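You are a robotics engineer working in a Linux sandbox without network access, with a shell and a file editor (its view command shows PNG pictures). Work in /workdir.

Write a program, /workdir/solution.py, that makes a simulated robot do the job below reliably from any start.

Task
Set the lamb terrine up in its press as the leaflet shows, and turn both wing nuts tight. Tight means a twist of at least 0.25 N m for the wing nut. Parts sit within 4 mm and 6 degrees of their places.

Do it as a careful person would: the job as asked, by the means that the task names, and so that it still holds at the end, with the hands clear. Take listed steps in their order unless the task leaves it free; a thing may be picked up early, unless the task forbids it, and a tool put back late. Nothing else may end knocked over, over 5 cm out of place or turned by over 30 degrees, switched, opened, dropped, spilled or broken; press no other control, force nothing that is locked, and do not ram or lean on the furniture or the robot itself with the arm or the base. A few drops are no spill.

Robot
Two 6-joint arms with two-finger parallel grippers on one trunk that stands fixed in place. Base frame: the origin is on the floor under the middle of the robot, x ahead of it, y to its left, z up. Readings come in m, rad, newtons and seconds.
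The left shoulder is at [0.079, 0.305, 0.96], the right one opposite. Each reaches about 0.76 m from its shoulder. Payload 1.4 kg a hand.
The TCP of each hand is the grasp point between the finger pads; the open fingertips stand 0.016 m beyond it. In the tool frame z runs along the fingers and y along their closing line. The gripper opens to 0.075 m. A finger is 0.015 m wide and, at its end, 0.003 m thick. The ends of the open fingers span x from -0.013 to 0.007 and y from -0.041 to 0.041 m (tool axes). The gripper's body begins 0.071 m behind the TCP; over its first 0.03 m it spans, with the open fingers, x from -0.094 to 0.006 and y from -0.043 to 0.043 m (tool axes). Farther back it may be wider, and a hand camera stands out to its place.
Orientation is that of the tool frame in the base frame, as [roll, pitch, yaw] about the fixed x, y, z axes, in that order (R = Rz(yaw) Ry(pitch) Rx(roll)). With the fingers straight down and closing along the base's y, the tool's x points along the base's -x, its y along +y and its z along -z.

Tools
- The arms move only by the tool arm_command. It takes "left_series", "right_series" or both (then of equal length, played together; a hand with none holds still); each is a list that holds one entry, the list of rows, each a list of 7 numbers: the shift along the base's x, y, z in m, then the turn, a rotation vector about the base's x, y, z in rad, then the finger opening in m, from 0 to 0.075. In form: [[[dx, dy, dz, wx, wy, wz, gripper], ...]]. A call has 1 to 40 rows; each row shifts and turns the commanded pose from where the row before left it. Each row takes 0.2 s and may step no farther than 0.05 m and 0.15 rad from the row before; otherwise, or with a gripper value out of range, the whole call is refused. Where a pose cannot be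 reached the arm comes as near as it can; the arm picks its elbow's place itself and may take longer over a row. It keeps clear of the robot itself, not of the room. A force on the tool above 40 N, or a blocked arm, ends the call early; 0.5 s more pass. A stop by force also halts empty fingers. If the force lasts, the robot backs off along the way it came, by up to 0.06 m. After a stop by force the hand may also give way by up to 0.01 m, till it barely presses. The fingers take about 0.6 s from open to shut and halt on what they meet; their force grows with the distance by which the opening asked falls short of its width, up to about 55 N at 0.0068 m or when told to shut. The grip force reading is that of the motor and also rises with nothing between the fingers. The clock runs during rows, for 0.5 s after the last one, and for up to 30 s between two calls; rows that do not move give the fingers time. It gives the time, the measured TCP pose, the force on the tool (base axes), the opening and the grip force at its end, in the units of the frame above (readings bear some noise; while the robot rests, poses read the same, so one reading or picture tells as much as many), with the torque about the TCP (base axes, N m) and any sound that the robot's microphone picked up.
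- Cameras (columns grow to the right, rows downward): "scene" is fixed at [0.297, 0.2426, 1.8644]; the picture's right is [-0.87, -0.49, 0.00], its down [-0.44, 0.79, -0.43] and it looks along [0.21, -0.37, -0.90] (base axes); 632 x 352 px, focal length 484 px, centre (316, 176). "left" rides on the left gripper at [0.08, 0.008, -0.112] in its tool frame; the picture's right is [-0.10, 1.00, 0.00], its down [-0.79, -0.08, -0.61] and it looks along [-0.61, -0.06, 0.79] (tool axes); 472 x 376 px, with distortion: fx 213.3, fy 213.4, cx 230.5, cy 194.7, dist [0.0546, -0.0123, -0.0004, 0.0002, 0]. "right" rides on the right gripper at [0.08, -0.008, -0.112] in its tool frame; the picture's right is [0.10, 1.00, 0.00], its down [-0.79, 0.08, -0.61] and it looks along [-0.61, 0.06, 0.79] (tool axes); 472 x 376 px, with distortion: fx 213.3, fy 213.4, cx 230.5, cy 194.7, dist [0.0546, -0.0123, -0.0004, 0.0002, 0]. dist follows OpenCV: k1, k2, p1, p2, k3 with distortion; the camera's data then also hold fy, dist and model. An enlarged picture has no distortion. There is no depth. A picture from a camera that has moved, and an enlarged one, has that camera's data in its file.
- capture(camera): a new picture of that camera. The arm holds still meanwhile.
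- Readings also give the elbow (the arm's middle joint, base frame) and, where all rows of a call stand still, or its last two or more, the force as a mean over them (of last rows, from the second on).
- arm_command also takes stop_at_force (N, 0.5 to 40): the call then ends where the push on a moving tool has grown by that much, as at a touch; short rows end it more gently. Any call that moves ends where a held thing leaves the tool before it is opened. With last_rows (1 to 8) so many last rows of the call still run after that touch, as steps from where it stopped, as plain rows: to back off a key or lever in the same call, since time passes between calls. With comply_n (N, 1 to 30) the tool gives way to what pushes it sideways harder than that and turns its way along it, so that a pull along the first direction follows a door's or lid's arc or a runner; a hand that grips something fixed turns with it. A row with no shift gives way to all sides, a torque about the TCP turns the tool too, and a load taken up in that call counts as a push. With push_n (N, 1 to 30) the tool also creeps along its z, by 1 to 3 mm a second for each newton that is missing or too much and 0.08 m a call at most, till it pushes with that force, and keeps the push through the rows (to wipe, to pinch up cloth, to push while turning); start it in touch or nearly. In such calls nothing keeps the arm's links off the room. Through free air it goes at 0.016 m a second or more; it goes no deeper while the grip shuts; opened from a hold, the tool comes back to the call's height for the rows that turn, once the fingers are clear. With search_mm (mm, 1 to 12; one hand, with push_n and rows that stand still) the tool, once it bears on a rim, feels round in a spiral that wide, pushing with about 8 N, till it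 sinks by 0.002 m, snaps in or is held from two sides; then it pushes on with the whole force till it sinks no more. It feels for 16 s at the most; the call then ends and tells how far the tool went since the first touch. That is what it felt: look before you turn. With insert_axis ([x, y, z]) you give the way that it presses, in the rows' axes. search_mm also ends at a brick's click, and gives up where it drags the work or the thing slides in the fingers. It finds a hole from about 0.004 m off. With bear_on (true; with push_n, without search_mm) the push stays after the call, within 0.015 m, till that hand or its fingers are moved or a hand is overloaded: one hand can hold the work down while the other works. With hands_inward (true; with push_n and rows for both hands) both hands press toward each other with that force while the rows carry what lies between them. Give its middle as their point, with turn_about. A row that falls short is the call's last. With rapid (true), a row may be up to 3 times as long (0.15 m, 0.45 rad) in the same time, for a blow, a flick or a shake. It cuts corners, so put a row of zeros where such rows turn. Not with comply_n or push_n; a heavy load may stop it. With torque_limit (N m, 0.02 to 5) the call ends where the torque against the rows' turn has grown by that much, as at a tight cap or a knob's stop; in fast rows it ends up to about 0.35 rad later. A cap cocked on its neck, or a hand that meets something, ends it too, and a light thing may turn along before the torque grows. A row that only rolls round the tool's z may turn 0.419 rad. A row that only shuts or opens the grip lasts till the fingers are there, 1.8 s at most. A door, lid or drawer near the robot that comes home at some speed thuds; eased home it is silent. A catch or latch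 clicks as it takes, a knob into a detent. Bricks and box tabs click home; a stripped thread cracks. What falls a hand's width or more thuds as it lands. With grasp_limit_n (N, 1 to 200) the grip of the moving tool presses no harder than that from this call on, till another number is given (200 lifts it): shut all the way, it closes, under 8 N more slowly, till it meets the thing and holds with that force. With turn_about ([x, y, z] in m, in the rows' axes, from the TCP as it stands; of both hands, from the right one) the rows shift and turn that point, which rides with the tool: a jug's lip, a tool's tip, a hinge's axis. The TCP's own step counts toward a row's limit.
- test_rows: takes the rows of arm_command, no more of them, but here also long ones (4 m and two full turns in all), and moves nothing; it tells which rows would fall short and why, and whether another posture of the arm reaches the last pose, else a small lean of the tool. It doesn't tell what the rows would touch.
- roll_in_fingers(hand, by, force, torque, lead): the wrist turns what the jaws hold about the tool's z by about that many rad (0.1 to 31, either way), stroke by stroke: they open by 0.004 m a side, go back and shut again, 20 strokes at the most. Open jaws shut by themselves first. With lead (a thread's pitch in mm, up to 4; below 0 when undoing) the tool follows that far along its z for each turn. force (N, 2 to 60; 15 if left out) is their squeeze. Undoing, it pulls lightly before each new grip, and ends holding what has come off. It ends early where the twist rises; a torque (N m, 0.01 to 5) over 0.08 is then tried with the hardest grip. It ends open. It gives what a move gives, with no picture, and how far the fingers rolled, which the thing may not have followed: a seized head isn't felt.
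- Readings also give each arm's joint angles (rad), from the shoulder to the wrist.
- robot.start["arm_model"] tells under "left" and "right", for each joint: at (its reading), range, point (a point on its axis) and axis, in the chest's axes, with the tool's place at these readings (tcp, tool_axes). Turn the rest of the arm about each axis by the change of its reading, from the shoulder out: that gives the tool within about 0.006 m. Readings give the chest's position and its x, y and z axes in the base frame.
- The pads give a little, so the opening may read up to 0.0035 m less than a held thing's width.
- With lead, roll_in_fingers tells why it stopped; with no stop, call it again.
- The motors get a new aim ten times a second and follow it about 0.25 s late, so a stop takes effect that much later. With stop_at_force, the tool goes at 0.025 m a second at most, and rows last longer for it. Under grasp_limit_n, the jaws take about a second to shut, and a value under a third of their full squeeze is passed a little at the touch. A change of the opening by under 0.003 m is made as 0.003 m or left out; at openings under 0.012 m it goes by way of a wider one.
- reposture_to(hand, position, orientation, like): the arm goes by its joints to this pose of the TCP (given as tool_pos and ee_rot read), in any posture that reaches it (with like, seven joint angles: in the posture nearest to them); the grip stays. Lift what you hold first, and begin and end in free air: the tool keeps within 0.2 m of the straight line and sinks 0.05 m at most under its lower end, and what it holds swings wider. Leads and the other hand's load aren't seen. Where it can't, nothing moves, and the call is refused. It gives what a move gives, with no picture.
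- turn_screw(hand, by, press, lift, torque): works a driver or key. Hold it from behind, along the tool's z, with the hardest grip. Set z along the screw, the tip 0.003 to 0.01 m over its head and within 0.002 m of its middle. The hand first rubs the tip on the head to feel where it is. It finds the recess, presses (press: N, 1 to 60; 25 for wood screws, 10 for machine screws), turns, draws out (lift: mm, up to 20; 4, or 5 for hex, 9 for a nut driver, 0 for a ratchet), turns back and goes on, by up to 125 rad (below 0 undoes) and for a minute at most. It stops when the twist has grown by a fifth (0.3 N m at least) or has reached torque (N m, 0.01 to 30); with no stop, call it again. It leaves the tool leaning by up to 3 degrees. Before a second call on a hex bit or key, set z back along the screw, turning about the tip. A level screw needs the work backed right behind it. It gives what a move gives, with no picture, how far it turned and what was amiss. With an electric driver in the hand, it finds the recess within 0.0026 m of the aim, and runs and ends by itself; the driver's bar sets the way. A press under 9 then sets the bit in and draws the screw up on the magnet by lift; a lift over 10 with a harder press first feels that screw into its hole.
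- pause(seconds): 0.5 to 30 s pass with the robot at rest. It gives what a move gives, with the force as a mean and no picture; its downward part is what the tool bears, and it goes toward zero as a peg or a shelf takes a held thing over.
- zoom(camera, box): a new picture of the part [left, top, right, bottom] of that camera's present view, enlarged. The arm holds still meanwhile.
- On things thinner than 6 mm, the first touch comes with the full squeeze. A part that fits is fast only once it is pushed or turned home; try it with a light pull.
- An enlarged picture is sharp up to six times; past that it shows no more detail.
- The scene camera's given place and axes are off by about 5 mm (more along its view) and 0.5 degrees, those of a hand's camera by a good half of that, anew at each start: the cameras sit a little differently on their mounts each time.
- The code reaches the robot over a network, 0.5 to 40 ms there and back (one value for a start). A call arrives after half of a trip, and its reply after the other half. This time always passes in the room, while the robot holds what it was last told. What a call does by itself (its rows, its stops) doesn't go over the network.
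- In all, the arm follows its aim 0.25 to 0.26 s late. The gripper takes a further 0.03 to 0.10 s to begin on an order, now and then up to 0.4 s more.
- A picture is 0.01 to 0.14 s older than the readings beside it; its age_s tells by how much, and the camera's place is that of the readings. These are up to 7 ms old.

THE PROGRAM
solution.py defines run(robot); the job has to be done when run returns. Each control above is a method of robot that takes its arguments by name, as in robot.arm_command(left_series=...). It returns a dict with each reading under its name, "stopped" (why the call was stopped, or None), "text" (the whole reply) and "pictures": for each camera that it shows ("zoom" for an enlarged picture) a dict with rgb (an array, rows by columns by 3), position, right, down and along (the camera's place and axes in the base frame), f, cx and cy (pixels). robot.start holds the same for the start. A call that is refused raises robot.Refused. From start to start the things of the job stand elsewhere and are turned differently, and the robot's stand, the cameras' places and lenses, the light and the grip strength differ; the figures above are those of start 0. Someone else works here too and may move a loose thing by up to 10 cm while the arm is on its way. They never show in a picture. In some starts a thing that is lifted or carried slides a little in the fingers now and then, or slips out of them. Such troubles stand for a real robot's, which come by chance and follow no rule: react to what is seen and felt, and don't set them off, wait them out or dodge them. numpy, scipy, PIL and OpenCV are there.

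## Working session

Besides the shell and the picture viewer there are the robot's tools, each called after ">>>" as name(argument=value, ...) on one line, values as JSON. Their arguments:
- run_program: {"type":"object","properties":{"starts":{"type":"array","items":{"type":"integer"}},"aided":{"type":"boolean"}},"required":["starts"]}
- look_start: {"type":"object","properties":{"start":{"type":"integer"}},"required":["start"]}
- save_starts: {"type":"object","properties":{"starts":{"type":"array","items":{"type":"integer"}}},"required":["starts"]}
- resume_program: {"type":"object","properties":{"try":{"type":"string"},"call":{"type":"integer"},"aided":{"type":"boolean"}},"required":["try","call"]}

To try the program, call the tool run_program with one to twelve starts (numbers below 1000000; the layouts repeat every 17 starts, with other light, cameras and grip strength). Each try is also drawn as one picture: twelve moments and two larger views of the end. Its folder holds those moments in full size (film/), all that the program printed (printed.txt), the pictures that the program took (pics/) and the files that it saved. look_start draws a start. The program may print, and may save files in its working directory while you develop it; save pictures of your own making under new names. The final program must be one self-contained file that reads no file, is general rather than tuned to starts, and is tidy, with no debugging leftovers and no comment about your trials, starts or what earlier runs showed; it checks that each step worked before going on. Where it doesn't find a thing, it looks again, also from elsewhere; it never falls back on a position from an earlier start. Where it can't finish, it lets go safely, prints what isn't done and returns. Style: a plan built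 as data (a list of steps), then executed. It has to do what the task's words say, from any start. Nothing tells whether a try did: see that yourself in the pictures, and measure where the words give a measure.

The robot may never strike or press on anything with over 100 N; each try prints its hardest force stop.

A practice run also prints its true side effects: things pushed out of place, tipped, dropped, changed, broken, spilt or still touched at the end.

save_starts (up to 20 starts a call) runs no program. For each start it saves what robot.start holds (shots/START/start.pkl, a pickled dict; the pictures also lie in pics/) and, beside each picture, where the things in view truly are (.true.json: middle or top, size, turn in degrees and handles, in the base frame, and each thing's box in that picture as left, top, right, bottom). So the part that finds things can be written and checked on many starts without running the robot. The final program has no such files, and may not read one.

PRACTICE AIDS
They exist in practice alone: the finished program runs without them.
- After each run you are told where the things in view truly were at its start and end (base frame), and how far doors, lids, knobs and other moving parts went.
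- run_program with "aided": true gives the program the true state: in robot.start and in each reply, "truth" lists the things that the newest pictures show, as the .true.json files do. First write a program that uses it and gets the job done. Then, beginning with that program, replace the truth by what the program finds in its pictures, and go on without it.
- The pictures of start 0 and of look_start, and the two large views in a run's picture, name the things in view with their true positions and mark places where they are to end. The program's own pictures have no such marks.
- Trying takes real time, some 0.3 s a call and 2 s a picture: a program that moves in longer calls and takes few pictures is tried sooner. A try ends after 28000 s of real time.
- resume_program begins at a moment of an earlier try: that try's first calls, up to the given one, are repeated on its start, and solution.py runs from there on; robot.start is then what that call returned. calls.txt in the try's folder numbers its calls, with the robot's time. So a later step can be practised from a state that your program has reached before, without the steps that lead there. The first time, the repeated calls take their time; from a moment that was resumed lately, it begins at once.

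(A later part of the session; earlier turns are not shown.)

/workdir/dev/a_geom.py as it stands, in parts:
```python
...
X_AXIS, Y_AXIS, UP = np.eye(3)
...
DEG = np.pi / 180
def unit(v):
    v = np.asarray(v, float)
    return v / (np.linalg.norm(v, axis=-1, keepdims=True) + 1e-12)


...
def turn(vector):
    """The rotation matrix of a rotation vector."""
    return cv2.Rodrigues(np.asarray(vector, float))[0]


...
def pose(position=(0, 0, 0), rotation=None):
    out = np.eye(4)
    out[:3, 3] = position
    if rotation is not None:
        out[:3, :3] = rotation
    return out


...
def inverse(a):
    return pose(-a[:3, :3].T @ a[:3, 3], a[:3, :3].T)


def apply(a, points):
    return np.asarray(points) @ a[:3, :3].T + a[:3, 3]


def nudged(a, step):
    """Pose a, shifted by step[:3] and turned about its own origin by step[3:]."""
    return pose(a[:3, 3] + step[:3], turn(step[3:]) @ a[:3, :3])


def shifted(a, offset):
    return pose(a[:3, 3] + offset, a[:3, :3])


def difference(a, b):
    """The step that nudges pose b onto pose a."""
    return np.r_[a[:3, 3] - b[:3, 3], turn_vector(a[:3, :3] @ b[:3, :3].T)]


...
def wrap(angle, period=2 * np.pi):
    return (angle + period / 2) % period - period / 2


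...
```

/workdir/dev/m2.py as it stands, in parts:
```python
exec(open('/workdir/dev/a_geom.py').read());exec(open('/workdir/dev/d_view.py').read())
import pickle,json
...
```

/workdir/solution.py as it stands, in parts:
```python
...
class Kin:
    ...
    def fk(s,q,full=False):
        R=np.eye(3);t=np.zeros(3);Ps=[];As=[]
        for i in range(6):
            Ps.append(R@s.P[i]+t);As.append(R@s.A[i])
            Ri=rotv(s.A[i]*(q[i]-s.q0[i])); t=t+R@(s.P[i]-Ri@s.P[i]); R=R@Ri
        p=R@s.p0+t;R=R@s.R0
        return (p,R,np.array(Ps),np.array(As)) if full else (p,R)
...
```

View /tmp/v.png

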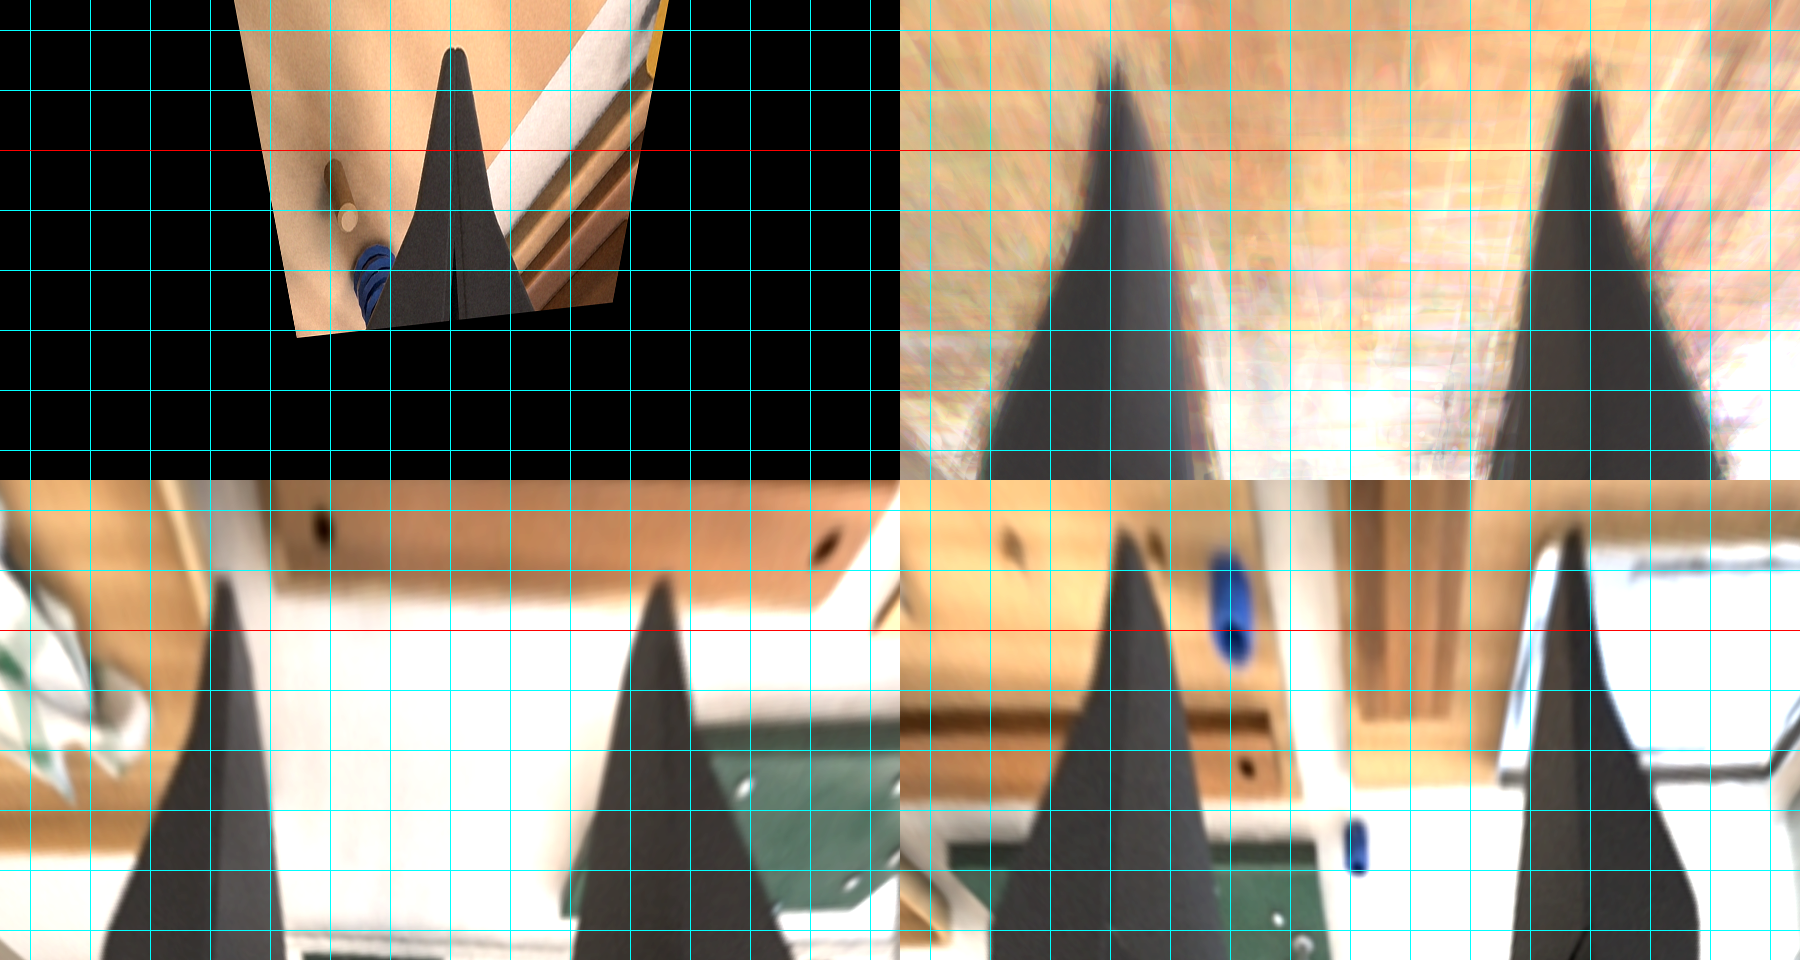

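```bash
cd /workdir/dev; cat > e_arm.py <<'E'
# ---------------------------------------------------------------- arms

def spins(axis, angles):
    """Rotation matrices about one coordinate axis, for an array of angles."""
    i, j = (axis + 1) % 3, (axis + 2) % 3
    out = np.zeros(np.shape(angles) + (3, 3))
    out[..., axis, axis] = 1
    out[..., i, i] = out[..., j, j] = np.cos(angles)
    out[..., j, i] = np.sin(angles)
    out[..., i, j] = -out[..., j, i]
    return out


class Chain:
    """One arm's kinematics. Angles count from the posture with the arm ahead and the fingers straight down."""
    JOINTS = [0, 1, 3, 4, 5, 6]
    AXES = [2, 1, 1, 1, 0, 2]
    REFERENCE = np.array([0, 0, 1, 1, 1, 0]) * np.pi / 2

    def __init__(self, model, chest):
        at, limits, points, axes = (np.array(model[key])[self.JOINTS] for key in ("at", "range", "point", "axis"))
        moved, places, signs = pose(chest), [], []
        for point, axis, angle, k in zip(points, unit(axes), self.REFERENCE - at, self.AXES):
            places.append(apply(moved, point))
            signs.append(np.sign(moved[k, :3] @ axis))
            moved = moved @ pose(point, turn(axis * angle)) @ pose(-point)
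        wrist = np.array([places[5][0], places[0][1], places[4][2]])
        self.limits = np.sort((limits - self.REFERENCE[:, None]) * np.array(signs)[:, None], 1)
        self.foot = places[0]
        self.links = np.diff([*places[:4], wrist, wrist, apply(moved, model["tcp"])], axis=0) * [1, 0, 1]
        self.down = np.diag([-1.0, 1.0, -1.0])

    def frames(self, angles):
        """For postures, the tool's pose and each joint's place and axis."""
        angles = np.asarray(angles, float)
        rotation, place, places, axes = np.eye(3), self.foot + np.zeros(angles.shape[:-1] + (3,)), [], []
        for k, axis in enumerate(self.AXES):
            rotation = rotation @ spins(axis, angles[..., k])
            places.append(place)
            axes.append(rotation[..., axis])
            place = place + rotation @ self.links[k]
        return pose(place, rotation @ self.down), np.stack(places, -2), np.stack(axes, -2)

    def tool(self, angles):
        return self.frames(angles)[0]

    def solve(self, tools):
        """The postures for tool poses, and how far each stays from the arm's limits (rad; below zero if beyond)."""
        rotation = tools[..., :3, :3] @ self.down
        wrist = tools[..., :3, 3] - rotation @ self.links[5] - self.foot
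        heading = np.arctan2(wrist[..., 1], wrist[..., 0])
        local = spins(2, -heading) @ rotation
        pitch = np.arctan2(local[..., 0, 2], local[..., 2, 2])
        side = np.arcsin(np.clip(-local[..., 1, 2], -1, 1))
        roll = np.arctan2(local[..., 1, 0], local[..., 1, 1])
        span = (spins(2, -heading) @ wrist[..., None])[..., 0] - spins(1, pitch) @ self.links[3] - self.links[0]
        upper, fore = np.linalg.norm(self.links[1:3], axis=1)
        length = np.maximum(np.linalg.norm(span, axis=-1), 1e-6)
        bend = np.arccos(np.clip((length ** 2 - upper ** 2 - fore ** 2) / (2 * upper * fore), -1, 1))
        slope = np.arctan2(span[..., 0], span[..., 2]) - np.arctan2(fore * np.sin(bend), upper + fore * np.cos(bend))
        rest = np.arctan2(self.links[1:3, 0], self.links[1:3, 2])
        shoulder, elbow = slope - rest[0], bend - rest[1] + rest[0]
        angles = np.stack([heading, shoulder, elbow, wrap(pitch - shoulder - elbow), side, roll], -1)
        margin = np.minimum(angles - self.limits[:, 0], self.limits[:, 1] - angles).min(-1)
        return angles, np.minimum(margin, 5 * (upper + fore - length))


def rows_between(poses, opening):
    steps = np.array([difference(b, a) for a, b in zip(poses, poses[1:])])
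    return np.c_[steps, np.broadcast_to(opening, len(steps))]


def line(a, b, step, step_turn=0.1):
    """Poses from a, which is left out, straight to b."""
    change = difference(b, a)
    count = int(max(np.linalg.norm(change[:3]) / step, np.linalg.norm(change[3:]) / step_turn)) + 1
    return [nudged(a, change * (k + 1) / count) for k in range(count)]
E
python - <<'E'
import re
s=open('a_geom.py').read()
s=s.replace('''    out = np.eye(4)
    out[:3, 3] = position
    if rotation is not None:
        out[:3, :3] = rotation
    return out
''','''    """A pose, or an array of poses, as 4 by 4 matrices."""
    rotation = np.eye(3) if rotation is None else rotation
    out = np.zeros(np.broadcast_shapes(np.shape(position)[:-1], np.shape(rotation)[:-2]) + (4, 4))
    out[..., :3, :3], out[..., :3, 3], out[..., 3, 3] = rotation, position, 1
    return out
''')
s=s.replace('''    return pose(-a[:3, :3].T @ a[:3, 3], a[:3, :3].T)
''','''    back = np.swapaxes(a[..., :3, :3], -1, -2)
    return pose(-(back @ a[..., :3, 3:])[..., 0], back)
''')
s=s.replace('''    return np.asarray(points) @ a[:3, :3].T + a[:3, 3]
''','''    """Points of a pose's own frame in the outer frame; for an array of poses, all points for each pose."""
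    offset = a[:3, 3] if a.ndim == 2 else a[..., None, :3, 3]
    return np.asarray(points) @ np.swapaxes(a[..., :3, :3], -1, -2) + offset
''')
s=s.replace('''    return pose(a[:3, 3] + offset, a[:3, :3])
''','''    return pose(a[..., :3, 3] + offset, a[..., :3, :3])
''')
open('a_geom.py','w').write(s)
E
cat > e5.py <<'E'
import time
np.set_printoptions(precision=1,suppress=True,linewidth=170)
class A0:
    def __init__(s,r,h):
        s.r,s.h=r,h;s.K=Chain(r.start['arm_model'][h],np.array(r.start['chest position']));s.read(r.start);s.aim=s.tool.copy();s.g=.075
    def read(s,d):
        h=s.h;s.d=d;s.tool=pose(d[h+'_tool_pos'],Rotation.from_euler('xyz',d[h+'_ee_rot']).as_matrix());s.f=np.array(d[h+'_wrist_force']);s.m=np.array(d[h+'_moment'])
    def send(s,poses,**kw):
        rows=rows_between([s.aim]+list(poses),s.g)
        for k in range(0,len(rows),40):s.read(s.r.arm_command(**{s.h+'_series':[rows[k:k+40].tolist()]},**kw))
        s.aim=poses[-1]
    def joint(s,T):
        a,b=s.K.solve(s.aim)[0],s.K.solve(T)[0];n=int(abs(a-b).max()/.06)+2;s.send(list(s.K.tool(np.linspace(a,b,n)[1:])))
def run(robot):
    A=A0(robot,'right');rng=np.random.default_rng(0);U=np.r_[[1e3]*3,[1/DEG]*3]
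    for it in range(6):
        T=pose([rng.uniform(.33,.45),rng.uniform(-.3,-.1),.92],turn([0,-.15,0])@turn(UP*rng.uniform(-1.2,1.2))@A.K.down)
        if A.K.solve(T)[1]<.05:continue
        A.joint(T);e=[difference(A.tool,T)*U];t0=A.d['t']
        A.send([A.aim]*3);e.append(difference(A.tool,T)*U)
        if it%2==0:
            for k in range(5):A.send([nudged(A.aim,difference(T,A.tool)*.8)]);e.append(difference(A.tool,T)*U)
        else:
            for k in range(3):
                c=nudged(A.aim,difference(T,A.tool)*(k>0));q=A.K.solve(c)[0]
                A.send([A.K.tool(q+a*np.array([.5,.7,1,1,1,1])) for a in(.02,-.02,.015,-.015,.01,-.01,.005,0)]);e.append(difference(A.tool,T)*U)
        print('iter' if it%2==0 else 'dither',' '.join(str(x[:3])+'%.1f'%np.linalg.norm(x[3:]) for x in e),'t %.1f'%(A.d['t']-t0))
        e=[]
        for k in range(6):A.send(line(A.aim,shifted(A.aim,-UP*.004),.002));e.append(difference(A.tool,shifted(T,-UP*.004*(k+1)))*U)
        print('  down',' '.join(str(x[:3]) for x in e));e=[];T0=A.tool
        for k in range(6):A.send([shifted(A.aim,np.array([.001,0,0]) if k<3 else [0,.001,0])]);e.append(difference(A.tool,T0)*U)
        print('  1mm ',' '.join(str(x[:3]) for x in e));e=[]
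        A.send(line(A.aim,shifted(A.aim,UP*.03),.01))
E
cat a_geom.py e_arm.py e5.py > ../solution.py; cd ..; python - <<'E'
exec(open('solution.py').read());import pickle,sys;sys.path.insert(0,'dev');from kin import Kin
d=pickle.load(open('shots/3/start.pkl','rb'));np.set_printoptions(precision=4)
for h in('left','right'):
    C=Chain(d['arm_model'][h],np.array(d['chest position']));K=Kin(d['arm_model'][h],np.array([0,0,.96]));print(C.limits.T,C.links.T)
    for q in np.random.default_rng(0).uniform([-1,-1,.5,-1,.5,-2],[1,1,2.5,1,2.5,2],(4,6)):
        T=pose(*K.fk(q));a,m=C.solve(T);print(a,q-C.REFERENCE,m,abs(C.tool(a)-T).max())
E
```

```text
[[-3.0194 -1.5359 -1.5359 -3.1067 -1.5359 -2.0595]
 [ 2.5831  2.0595  1.4835 -0.0349  1.5359  2.0595]] [[ 0.02    0.      0.2449  0.      0.     -0.044 ]
 [-0.     -0.     -0.      0.      0.      0.    ]
 [ 0.0409  0.264   0.0601 -0.074   0.     -0.1663]]
[ 2.8676 -0.0391 -0.8059 -1.451  -0.5557 -1.4906] [ 0.2739 -0.4604 -0.9888 -2.5377  0.5557  1.651 ] -0.2845579365758466 4.996003610813204e-16
[-0.2132  0.4584  0.0173 -0.7011  0.5609 -1.9892] [ 0.2133  0.459   0.0165 -0.7007  0.5609 -1.989 ] 0.07024298861154388 2.220446049250313e-16
[-0.7193 -0.9326  0.389  -2.2235  0.6572  0.1606] [ 0.7148 -0.9328  0.3885 -2.2195  0.6556  0.1658] 0.6033093765899435 3.3306690738754696e-16
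[-2.7486 -0.212  -1.0566 -1.5216 -0.2678 -2.5603] [-0.4006 -0.1546 -1.0142 -2.3222  0.2705  0.5888] -0.5008179714773617 2.220446049250313e-16
[[-2.5831 -1.5359 -1.5359 -3.1067 -1.5359 -2.0595]
 [ 3.0194  2.0595  1.4835 -0.0349  1.5359  2.0595]] [[ 0.02    0.      0.245  -0.      0.     -0.044 ]
 [-0.      0.     -0.      0.      0.      0.    ]
 [ 0.0409  0.264   0.06   -0.074   0.     -0.1664]]
[-2.8675 -0.0389 -0.8069 -1.4504  0.5555  1.4906] [ 0.2739 -0.4604 -0.9888 -2.5377  0.5557  1.651 ] -0.28439504768775725 2.7755575615628914e-16
[ 0.2132  0.4585  0.0173 -0.7009 -0.5608  1.989 ] [ 0.2133  0.459   0.0165 -0.7007  0.5609 -1.989 ] 0.0704418503732418 4.440892098500626e-16
[ 0.7192 -0.9326  0.3888 -2.223  -0.6571 -0.1608] [ 0.7148 -0.9328  0.3885 -2.2195  0.6556  0.1658] 0.6033070980782206 4.996003610813204e-16
[ 2.749  -0.2119 -1.0572 -1.5211  0.2676  2.5605] [-0.4006 -0.1546 -1.0142 -2.3222  0.2705  0.5888] -0.5010558879020048 3.885780586188048e-16
```

>>> run_program(starts=[1,7], aided=true)

```text
start 1: the program ran to its end; ended at 140 s after 114 calls; force stops 0; side effects: none; picture: runs/007_start1/film.png
truly, at the start (base frame, m): press base middle [0.621, -0.027, 0.816], turned -89.0 degrees; drip pan middle [0.464, 0.121, 0.748], turned -89.0 degrees; terrine mould middle [0.349, 0.123, 0.77], turned -89.0 degrees; pressing plate middle [0.412, -0.022, 0.758], turned 1.0 degrees; press beam middle [0.48, -0.223, 0.748], turned -91.0 degrees; press spring middle [0.423, -0.171, 0.755], turned -92.0 degrees; thick washer middle [0.411, -0.256, 0.749], turned 89.0 degrees; press spring middle [0.505, -0.002, 0.755], turned 96.0 degrees; thick washer middle [0.41, -0.316, 0.749], turned 89.0 degrees; wing nut middle [0.359,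 -0.216, 0.748], turned -142.0 degrees; wing nut middle [0.399, -0.354, 0.748], turned 10.0 degrees; spout cap middle [0.342, 0.36, 0.748], turned 90.0 degrees; shaker lid middle [0.427, 0.368, 0.766], turned 90.0 degrees; press parts board middle [0.412, -0.222, 0.743], turned -91.0 degrees; mixing wheel middle [0.342, 0.275, 0.754], turned 90.0 degrees; drying board middle [0.387, 0.32, 0.739], turned -90.0 degrees
truly, at the end (base frame, m): press base middle [0.621, -0.027, 0.816], turned -89.0 degrees; drip pan middle [0.464, 0.121, 0.748], turned -89.0 degrees; terrine mould middle [0.349, 0.123, 0.77], turned -89.0 degrees; pressing plate middle [0.412, -0.022, 0.758], turned 1.0 degrees; press beam middle [0.48, -0.223, 0.748], turned -91.0 degrees; press spring middle [0.423, -0.171, 0.755], turned -92.0 degrees; thick washer middle [0.411, -0.256, 0.749], turned 89.0 degrees; press spring middle [0.505, -0.002, 0.755], turned 96.0 degrees; thick washer middle [0.41, -0.316, 0.749], turned 89.0 degrees; wing nut middle [0.359, -0.216, 0.748], turned -142.0 degrees; wing nut middle [0.399, -0.354, 0.748], turned 10.0 degrees; spout cap middle [0.342, 0.36, 0.748], turned 90.0 degrees; press parts board middle [0.412, -0.222, 0.743], turned -91.0 degrees; shaker lid middle [0.427, 0.368, 0.766], turned 90.0 degrees; mixing wheel middle [0.342, 0.275, 0.754], turned 90.0 degrees; drying board middle [0.387, 0.32, 0.739], turned -90.0 degrees
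iter [-0.  -0.7 -0.3]0.3 [-0.  -0.6 -0.3]0.4 [ 0.3  0.4 -0.3]0.3 [0.2 0.3 0. ]0.3 [-0.   0.2 -0.7]0.3 [-1.2 -1.2 -0.4]0.1 [ 0.7 -0.1  1.8]0.3 t 4.8
  down [1.8 0.1 3.7] [ 1.6 -0.2  3.4] [1.7 0.  3.5] [1.6 0.1 5.1] [1.5 0.2 4.6] [1.8 0.3 4. ]
  1mm  [ 0.   0.1 -0.3] [-0.5  0.2 -1.7] [-0.5 -0.3 -1.7] [ 0.1  0.2 -2.2] [ 0.7  1.  -1.7] [ 0.8  2.1 -1.6]
dither [1.2 0.4 2.1]0.8 [0.9 0.6 1.7]0.6 [ 0.7 -0.7  1.7]0.3 [-0.2  0.4  0.4]0.3 [ 0.2  0.7 -1.2]0.2 t 7.5
  down [0.6 0.  0. ] [-0.2  0.  -0.1] [-0.2  1.   1.1] [-0.2  0.4  0.9] [0.6 0.8 1.2] [-0.2  0.8  1.4]
  1mm  [ 0.2 -0.1 -1.2] [ 0.5 -0.5 -1.4] [ 0.7 -0.4 -2. ] [ 1.1  0.  -2.6] [ 1.1  0.  -2.6] [ 2.2  1.3 -2.3]
iter [-0.9  0.   2.3]0.5 [-0.8  0.   2.4]0.5 [0.8 0.4 2. ]0.4 [0.5 0.5 0.6]0.2 [-0.1 -0.7 -1.4]0.2 [-0.5  0.  -1.9]0.5 [-0.1  1.1 -1. ]0.3 t 4.7
  down [0.6 0.4 1. ] [0.4 0.2 1.9] [0.9 0.1 2.8] [0.3 0.2 2.6] [0.4 0.8 2. ] [0.6 1.1 2.8]
  1mm  [ 0.1 -0.3  0.1] [ 0.2 -0.8 -1.7] [ 1.2 -0.5 -2.1] [ 2.3  0.1 -1.4] [ 1.9  0.8 -1.3] [ 2.8  1.5 -1.8]
dither [0.3 1.1 2.3]0.6 [0.3 1.  2.2]0.7 [-0.2 -1.   2.8]0.2 [-0.   1.2 -1. ]0.1 [-0.1  0.  -0.9]0.1 t 7.5
  down [0.5 0.1 1.9] [1.5 0.  3.8] [1.2 0.6 3.5] [1.2 0.2 3.8] [-0.2  0.4  2.9] [ 0.1 -0.3  2.7]
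  1mm  [ 0.1 -0.3 -1.2] [ 0.3 -0.6 -1.5] [ 1.3 -0.1 -1.9] [ 2.   0.  -1.7] [ 2.6  0.7 -1.9] [ 3.2  2.  -1.2]
iter [0.5 0.7 1.6]0.0 [0.5 0.4 1.7]0.2 [0.1 0.4 1.2]0.2 [-0.6  0.1  0.1]0.3 [ 0.1 -0.1 -0.4]0.2 [ 0.  -0.1 -0.5]0.2 [-0.1  0.1 -0.7]0.2 t 4.7
  down [0.3 0.3 1. ] [0.1 0.3 2.6] [-0.5  0.2  2.3] [-0.1  0.3  3.2] [ 0.3 -0.   4. ] [0.8 0.2 3.8]
  1mm  [ 0.1  0.1 -1. ] [ 0.   0.1 -2.4] [ 1.3 -0.3 -1.7] [ 1.3  0.3 -1.9] [ 2.3  1.3 -1.4] [ 2.2  1.6 -1.3]
dither [ 2.  -0.7  2.8]0.2 [1.2 0.3 2.2]0.3 [-0.3  0.2  3. ]0.3 [ 0.7 -1.   0.2]0.3 [-0.3  0.6 -0.6]0.2 t 7.5
  down [-0.5  1.   1. ] [-0.6  1.3  1.6] [-0.1  1.2  2.5] [0.6 1.4 2.7] [0.6 1.4 2.4] [0.8 1.7 2.7]
  1mm  [ 0.  -0.1  0. ] [ 1.  -0.6 -0.8] [ 0.8 -0.3 -0.7] [ 0.2 -0.1 -1.9] [ 0.3  0.4 -2.3] [ 0.   1.  -2.8]

start 7: the program ran to its end; ended at 140 s after 114 calls; force stops 0; side effects: none; picture: runs/007_start7/film.png
truly, at the start (base frame, m): press base middle [0.684, 0.059, 0.816], turned -88.0 degrees; drip pan middle [0.52, 0.215, 0.748], turned -90.0 degrees; terrine mould middle [0.405, 0.22, 0.77], turned -90.0 degrees; pressing plate middle [0.465, 0.073, 0.758], turned 0.0 degrees; press beam middle [0.533, -0.125, 0.748], turned -90.0 degrees; press spring middle [0.582, 0.023, 0.745], turned 1.0 degrees; thick washer middle [0.465, -0.16, 0.749], turned 90.0 degrees; press spring middle [0.486, -0.035, 0.755], turned 49.0 degrees; thick washer middle [0.465, -0.22, 0.749], turned 90.0 degrees; wing nut middle [0.578, -0.17, 0.738], turned 91.0 degrees; wing nut middle [0.393, -0.032, 0.748], turned -13.0 degrees; spout cap middle [0.392, 0.46, 0.748], turned 90.0 degrees; mixing wheel middle [0.392, 0.375, 0.754], turned 90.0 degrees; drying board middle [0.437,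 0.42, 0.739], turned -90.0 degrees; shaker lid middle [0.477, 0.468, 0.766], turned 90.0 degrees; sealing ring middle [0.477, 0.375, 0.75], turned 90.0 degrees
truly, at the end (base frame, m): press base middle [0.684, 0.059, 0.816], turned -88.0 degrees; drip pan middle [0.52, 0.215, 0.748], turned -90.0 degrees; terrine mould middle [0.405, 0.22, 0.77], turned -90.0 degrees; pressing plate middle [0.465, 0.073, 0.758], turned 0.0 degrees; press beam middle [0.533, -0.125, 0.748], turned -90.0 degrees; press spring middle [0.582, 0.023, 0.745], turned 1.0 degrees; thick washer middle [0.465, -0.16, 0.749], turned 90.0 degrees; press spring middle [0.486, -0.035, 0.755], turned 49.0 degrees; thick washer middle [0.465, -0.22, 0.749], turned 90.0 degrees; wing nut middle [0.578, -0.17, 0.738], turned 91.0 degrees; wing nut middle [0.393, -0.032, 0.748], turned -13.0 degrees; press parts board middle [0.465, -0.125, 0.743], turned -90.0 degrees; spout cap middle [0.392, 0.46, 0.748], turned 90.0 degrees; mixing wheel middle [0.392, 0.375, 0.754], turned 90.0 degrees; drying board middle [0.437, 0.42, 0.739], turned -90.0 degrees; shaker lid middle [0.477, 0.468, 0.766], turned 90.0 degrees
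iter [-0.5 -1.9  2. ]0.1 [-0.5 -0.9  1.9]0.3 [-0.6 -0.2  1. ]0.2 [ 0.6 -0.2  0.3]0.2 [ 0.5 -0.1  0.2]0.2 [ 0.5 -0.2 -0.6]0.5 [ 0.1  0.5 -1.5]0.1 t 4.7
  down [ 0.5 -0.8  0.3] [ 0.8 -0.7  1.1] [ 0.4 -0.7  0. ] [ 0.4 -0.5  0.1] [0.8 0.1 1.5] [1.1 0.1 2. ]
  1mm  [-0.3 -0.1 -1.4] [-0.1 -0.1 -2. ] [-0.1  0.  -2. ] [-0.2  0.3 -2.6] [ 0.1  1.3 -3.1] [ 0.6  2.4 -2.3]
dither [ 1.9 -0.8  0.4]0.5 [ 1.6 -0.4  0.5]0.5 [-0.7 -2.6 -2.9]0.2 [-0.1  1.2  2.7]0.1 [0.2 0.8 0.5]0.2 t 7.4
  down [1.7 0.8 1.2] [1.1 1.2 2.9] [0.7 1.  3.3] [1.  1.5 3.8] [0.8 0.5 2.6] [0.4 1.1 4.3]
  1mm  [ 0.9 -0.3 -0.8] [ 0.8 -0.8 -2.5] [ 1.7 -1.2 -2.7] [ 1.2 -0.2 -3.6] [ 2.5  1.1 -3.2] [ 2.2  2.  -2.9]
iter [-0.6  0.7  2.9]0.7 [-0.6  0.6  2.7]0.6 [-0.4  0.1  0.8]0.1 [ 0.  -0.8 -0.2]0.2 [ 0.1 -0.1 -0.1]0.1 [0.  0.1 0. ]0.1 [ 0.8 -0.4 -0.2]0.2 t 4.6
  down [0.8 0.4 1. ] [0.6 0.2 1. ] [1.6 0.2 2.7] [1.8 0.4 3.1] [2.2 0.5 1.9] [0.7 0.4 1.8]
  1mm  [ 0.5 -0.5 -0.9] [ 0.6 -0.5 -2.6] [ 1.8 -0.1 -2.1] [ 2.4  0.5 -2.4] [ 3.5  1.5 -1.9] [ 3.6  2.4 -1.5]
dither [-1.4  1.1  1.5]0.6 [-1.1  0.6  1.4]0.4 [-0.2 -0.5  2.1]0.2 [ 1.  -0.7  0.7]0.3 [ 0.5  1.1 -1.8]0.1 t 7.4
  down [-0.1  0.5 -0.5] [-0.   0.6  1.4] [-0.6  0.5  1.7] [0.4 1.1 4. ] [-0.6  0.8  4.6] [0.3 1.5 3. ]
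  1mm  [ 0.4 -0.4 -0.9] [ 0.3 -0.8 -1.4] [ 0.8 -1.  -3.2] [ 1.7 -0.3 -2.2] [ 2.8  0.7 -2.6] [ 2.6  1.5 -2.7]
iter [-0.6  2.2  1.3]0.5 [-0.6  2.2  1.4]0.5 [-0.2  0.8  1.2]0.2 [ 0.7 -0.4  1.1]0.2 [ 0.5 -1.1 -1.4]0.5 [-1.1 -1.2 -1.4]0.3 [-0.1 -0.1  0.5]0.2 t 4.7
  down [0.9 0.5 4.1] [ 2.  -0.4  6. ] [1.6 0.3 5.7] [1.3 0.3 4.7] [ 0.6 -0.4  5.2] [1.  0.4 5.2]
  1mm  [-0.2 -0.9 -2. ] [ 0.6  0.3 -2.4] [ 1.7 -0.5 -3. ] [ 2.6  0.8 -2. ] [ 2.6  0.7 -2. ] [ 2.5  1.8 -2. ]
dither [-0.8 -2.5  1.7]0.2 [-0.8 -2.4  1.6]0.1 [-0.8 -2.   4.3]0.4 [ 3.3  2.3 -0.5]0.3 [ 0.1  0.3 -0.4]0.3 t 7.4
  down [-0.9  0.8  0.9] [-1.4 -0.2  1.1] [-0.9 -0.1  2.3] [-1.2 -0.1  3. ] [-1.2 -0.2  3.7] [-1.  -0.   3.1]
  1mm  [ 0.2 -0.3 -0.1] [ 0.4 -0.8 -1.4] [ 0.  -0.3 -2.5] [ 0.6  0.3 -2. ] [ 1.6  1.1 -1.8] [ 1.6  1.9 -1.4]
```

```bash
cd /workdir
python - <<'E'
exec(open('dev/a_geom.py').read());exec(open('dev/d_view.py').read());exec(open('dev/e_arm.py').read())
import pickle
np.set_printoptions(precision=2,suppress=True,linewidth=190)
U=np.r_[[1e3]*3,[1/DEG]*3]
for st in(10,7):
  D=pickle.load(open(f'runs/006_start{st}/log.pkl','rb'))
  for h in('left','right'):
    E=[]
    for l in D['log']:
        if l['k']=='pic' and l['h']==h:
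            p=l['pic'];C=pose(p['position'],Rotation.from_matrix(np.array([p['right'],p['down'],p['along']]).T).as_matrix());E.append(inverse(pose(l['p'],l['R']))@C)
    d=np.array([difference(e,E[0]) for e in E])*U;print(st,h,np.median([e[:3,3] for e in E],0)*1e3,'sd',d.std(0),'mad',1.48*np.median(abs(d-np.median(d,0)),0),d[-6:-3].ravel())
E
```

```text
10 left [  80.08    8.17 -111.45] sd [0.46 0.32 0.19 0.07 0.04 0.03] mad [0.62 0.28 0.22 0.07 0.05 0.04] [-0.31 -0.09 -0.11  0.07  0.03 -0.05 -0.32  0.01 -0.11  0.07  0.03 -0.04 -0.37  0.01 -0.03  0.07  0.02 -0.03]
10 right [  80.48   -7.91 -112.17] sd [0.27 0.53 0.21 0.06 0.04 0.04] mad [0.26 0.51 0.25 0.06 0.04 0.03] [-0.44 -0.36  0.6   0.01 -0.07  0.   -0.64 -0.25  0.54  0.14  0.01  0.04 -0.27 -0.07  0.18  0.01  0.02 -0.04]
7 left [  79.74    8.09 -111.46] sd [0.33 0.32 0.21 0.04 0.03 0.04] mad [0.38 0.35 0.2  0.04 0.04 0.04] [ 0.32  0.55 -0.78  0.01  0.08  0.03  0.18  0.65 -0.75  0.01  0.07  0.04  0.12  0.65 -0.67  0.01  0.07  0.07]
7 right [  80.31   -7.73 -112.16] sd [0.3  0.43 0.19 0.04 0.03 0.04] mad [0.32 0.57 0.17 0.04 0.03 0.03] [-0.6   0.41 -0.02 -0.04 -0.08 -0.09 -0.35 -0.32  0.34  0.07 -0.04 -0.03  0.05 -0.33 -0.04 -0.03 -0.08 -0.1 ]
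```

```bash
cd /workdir/dev; cat > e6.py <<'E'
import pickle
exec_ok=True
class A0:
    def __init__(s,r,h):
        s.r,s.h=r,h;s.K=Chain(r.start['arm_model'][h],np.array(r.start['chest position']));s.read(r.start);s.aim=s.tool.copy();s.g=.075
    def read(s,d):
        h=s.h;s.d=d;s.tool=pose(d[h+'_tool_pos'],Rotation.from_euler('xyz',d[h+'_ee_rot']).as_matrix())
    def send(s,poses,**kw):
        rows=rows_between([s.aim]+list(poses),s.g)
        for k in range(0,len(rows),40):s.read(s.r.arm_command(**{s.h+'_series':[rows[k:k+40].tolist()]},**kw))
        s.aim=poses[-1]
    def joint(s,T):
        a,b=s.K.solve(s.aim)[0],s.K.solve(T)[0];n=int(abs(a-b).max()/.06)+2;s.send(list(s.K.tool(np.linspace(a,b,n)[1:])))
def run(robot):
    H={h:A0(robot,h) for h in('left','right')};sg={'left':1,'right':-1};out=dict(start=dict(robot.start),tiles=[],hand=[],truth={})
    park={h:pose([.09,sg[h]*.52,1.0],turn(UP*sg[h]*1.43)@H[h].K.down) for h in H}
    for h in H:H[h].joint(park[h])
    d=robot.capture(camera='scene');p=out['wide']=d['pictures']['scene'];out['truth']=d['truth']
    C=np.array([p['right'],p['down'],p['along']]).T
    g=np.array([[x,y,z] for x in np.arange(.22,.84,.03) for y in np.arange(-.45,.43,.03) for z in(.73,.8)]);x=(g-p['position'])@C;uv=x[:,:2]/x[:,2:]*p['f']+[p['cx'],p['cy']]
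    hh,ww=p['rgb'].shape[:2];k=4;tw,th=ww//k,hh//k
    for i,j in sorted({(int(u//tw),int(v//th)) for u,v in uv if 0<=u<ww and 0<=v<hh}):
        out['tiles'].append(([i*tw,j*th,i*tw+tw,j*th+th],robot.zoom(camera='scene',box=[i*tw,j*th,i*tw+tw,j*th+th])['pictures']['zoom']))
    for h in H:
        A=H[h];A.joint(pose([.27,sg[h]*.17,1.0],turn(UP*-sg[h]*.3)@A.K.down))
        out['hand'].append((h,A.d,robot.capture(camera=h)['pictures'][h],robot.zoom(camera=h,box=[140,110,330,262])['pictures']['zoom']));A.joint(park[h])
    pickle.dump(out,open('survey.pkl','wb'))
E
cat a_geom.py e_arm.py e6.py > ../solution.py
```

```text
(no output)
```

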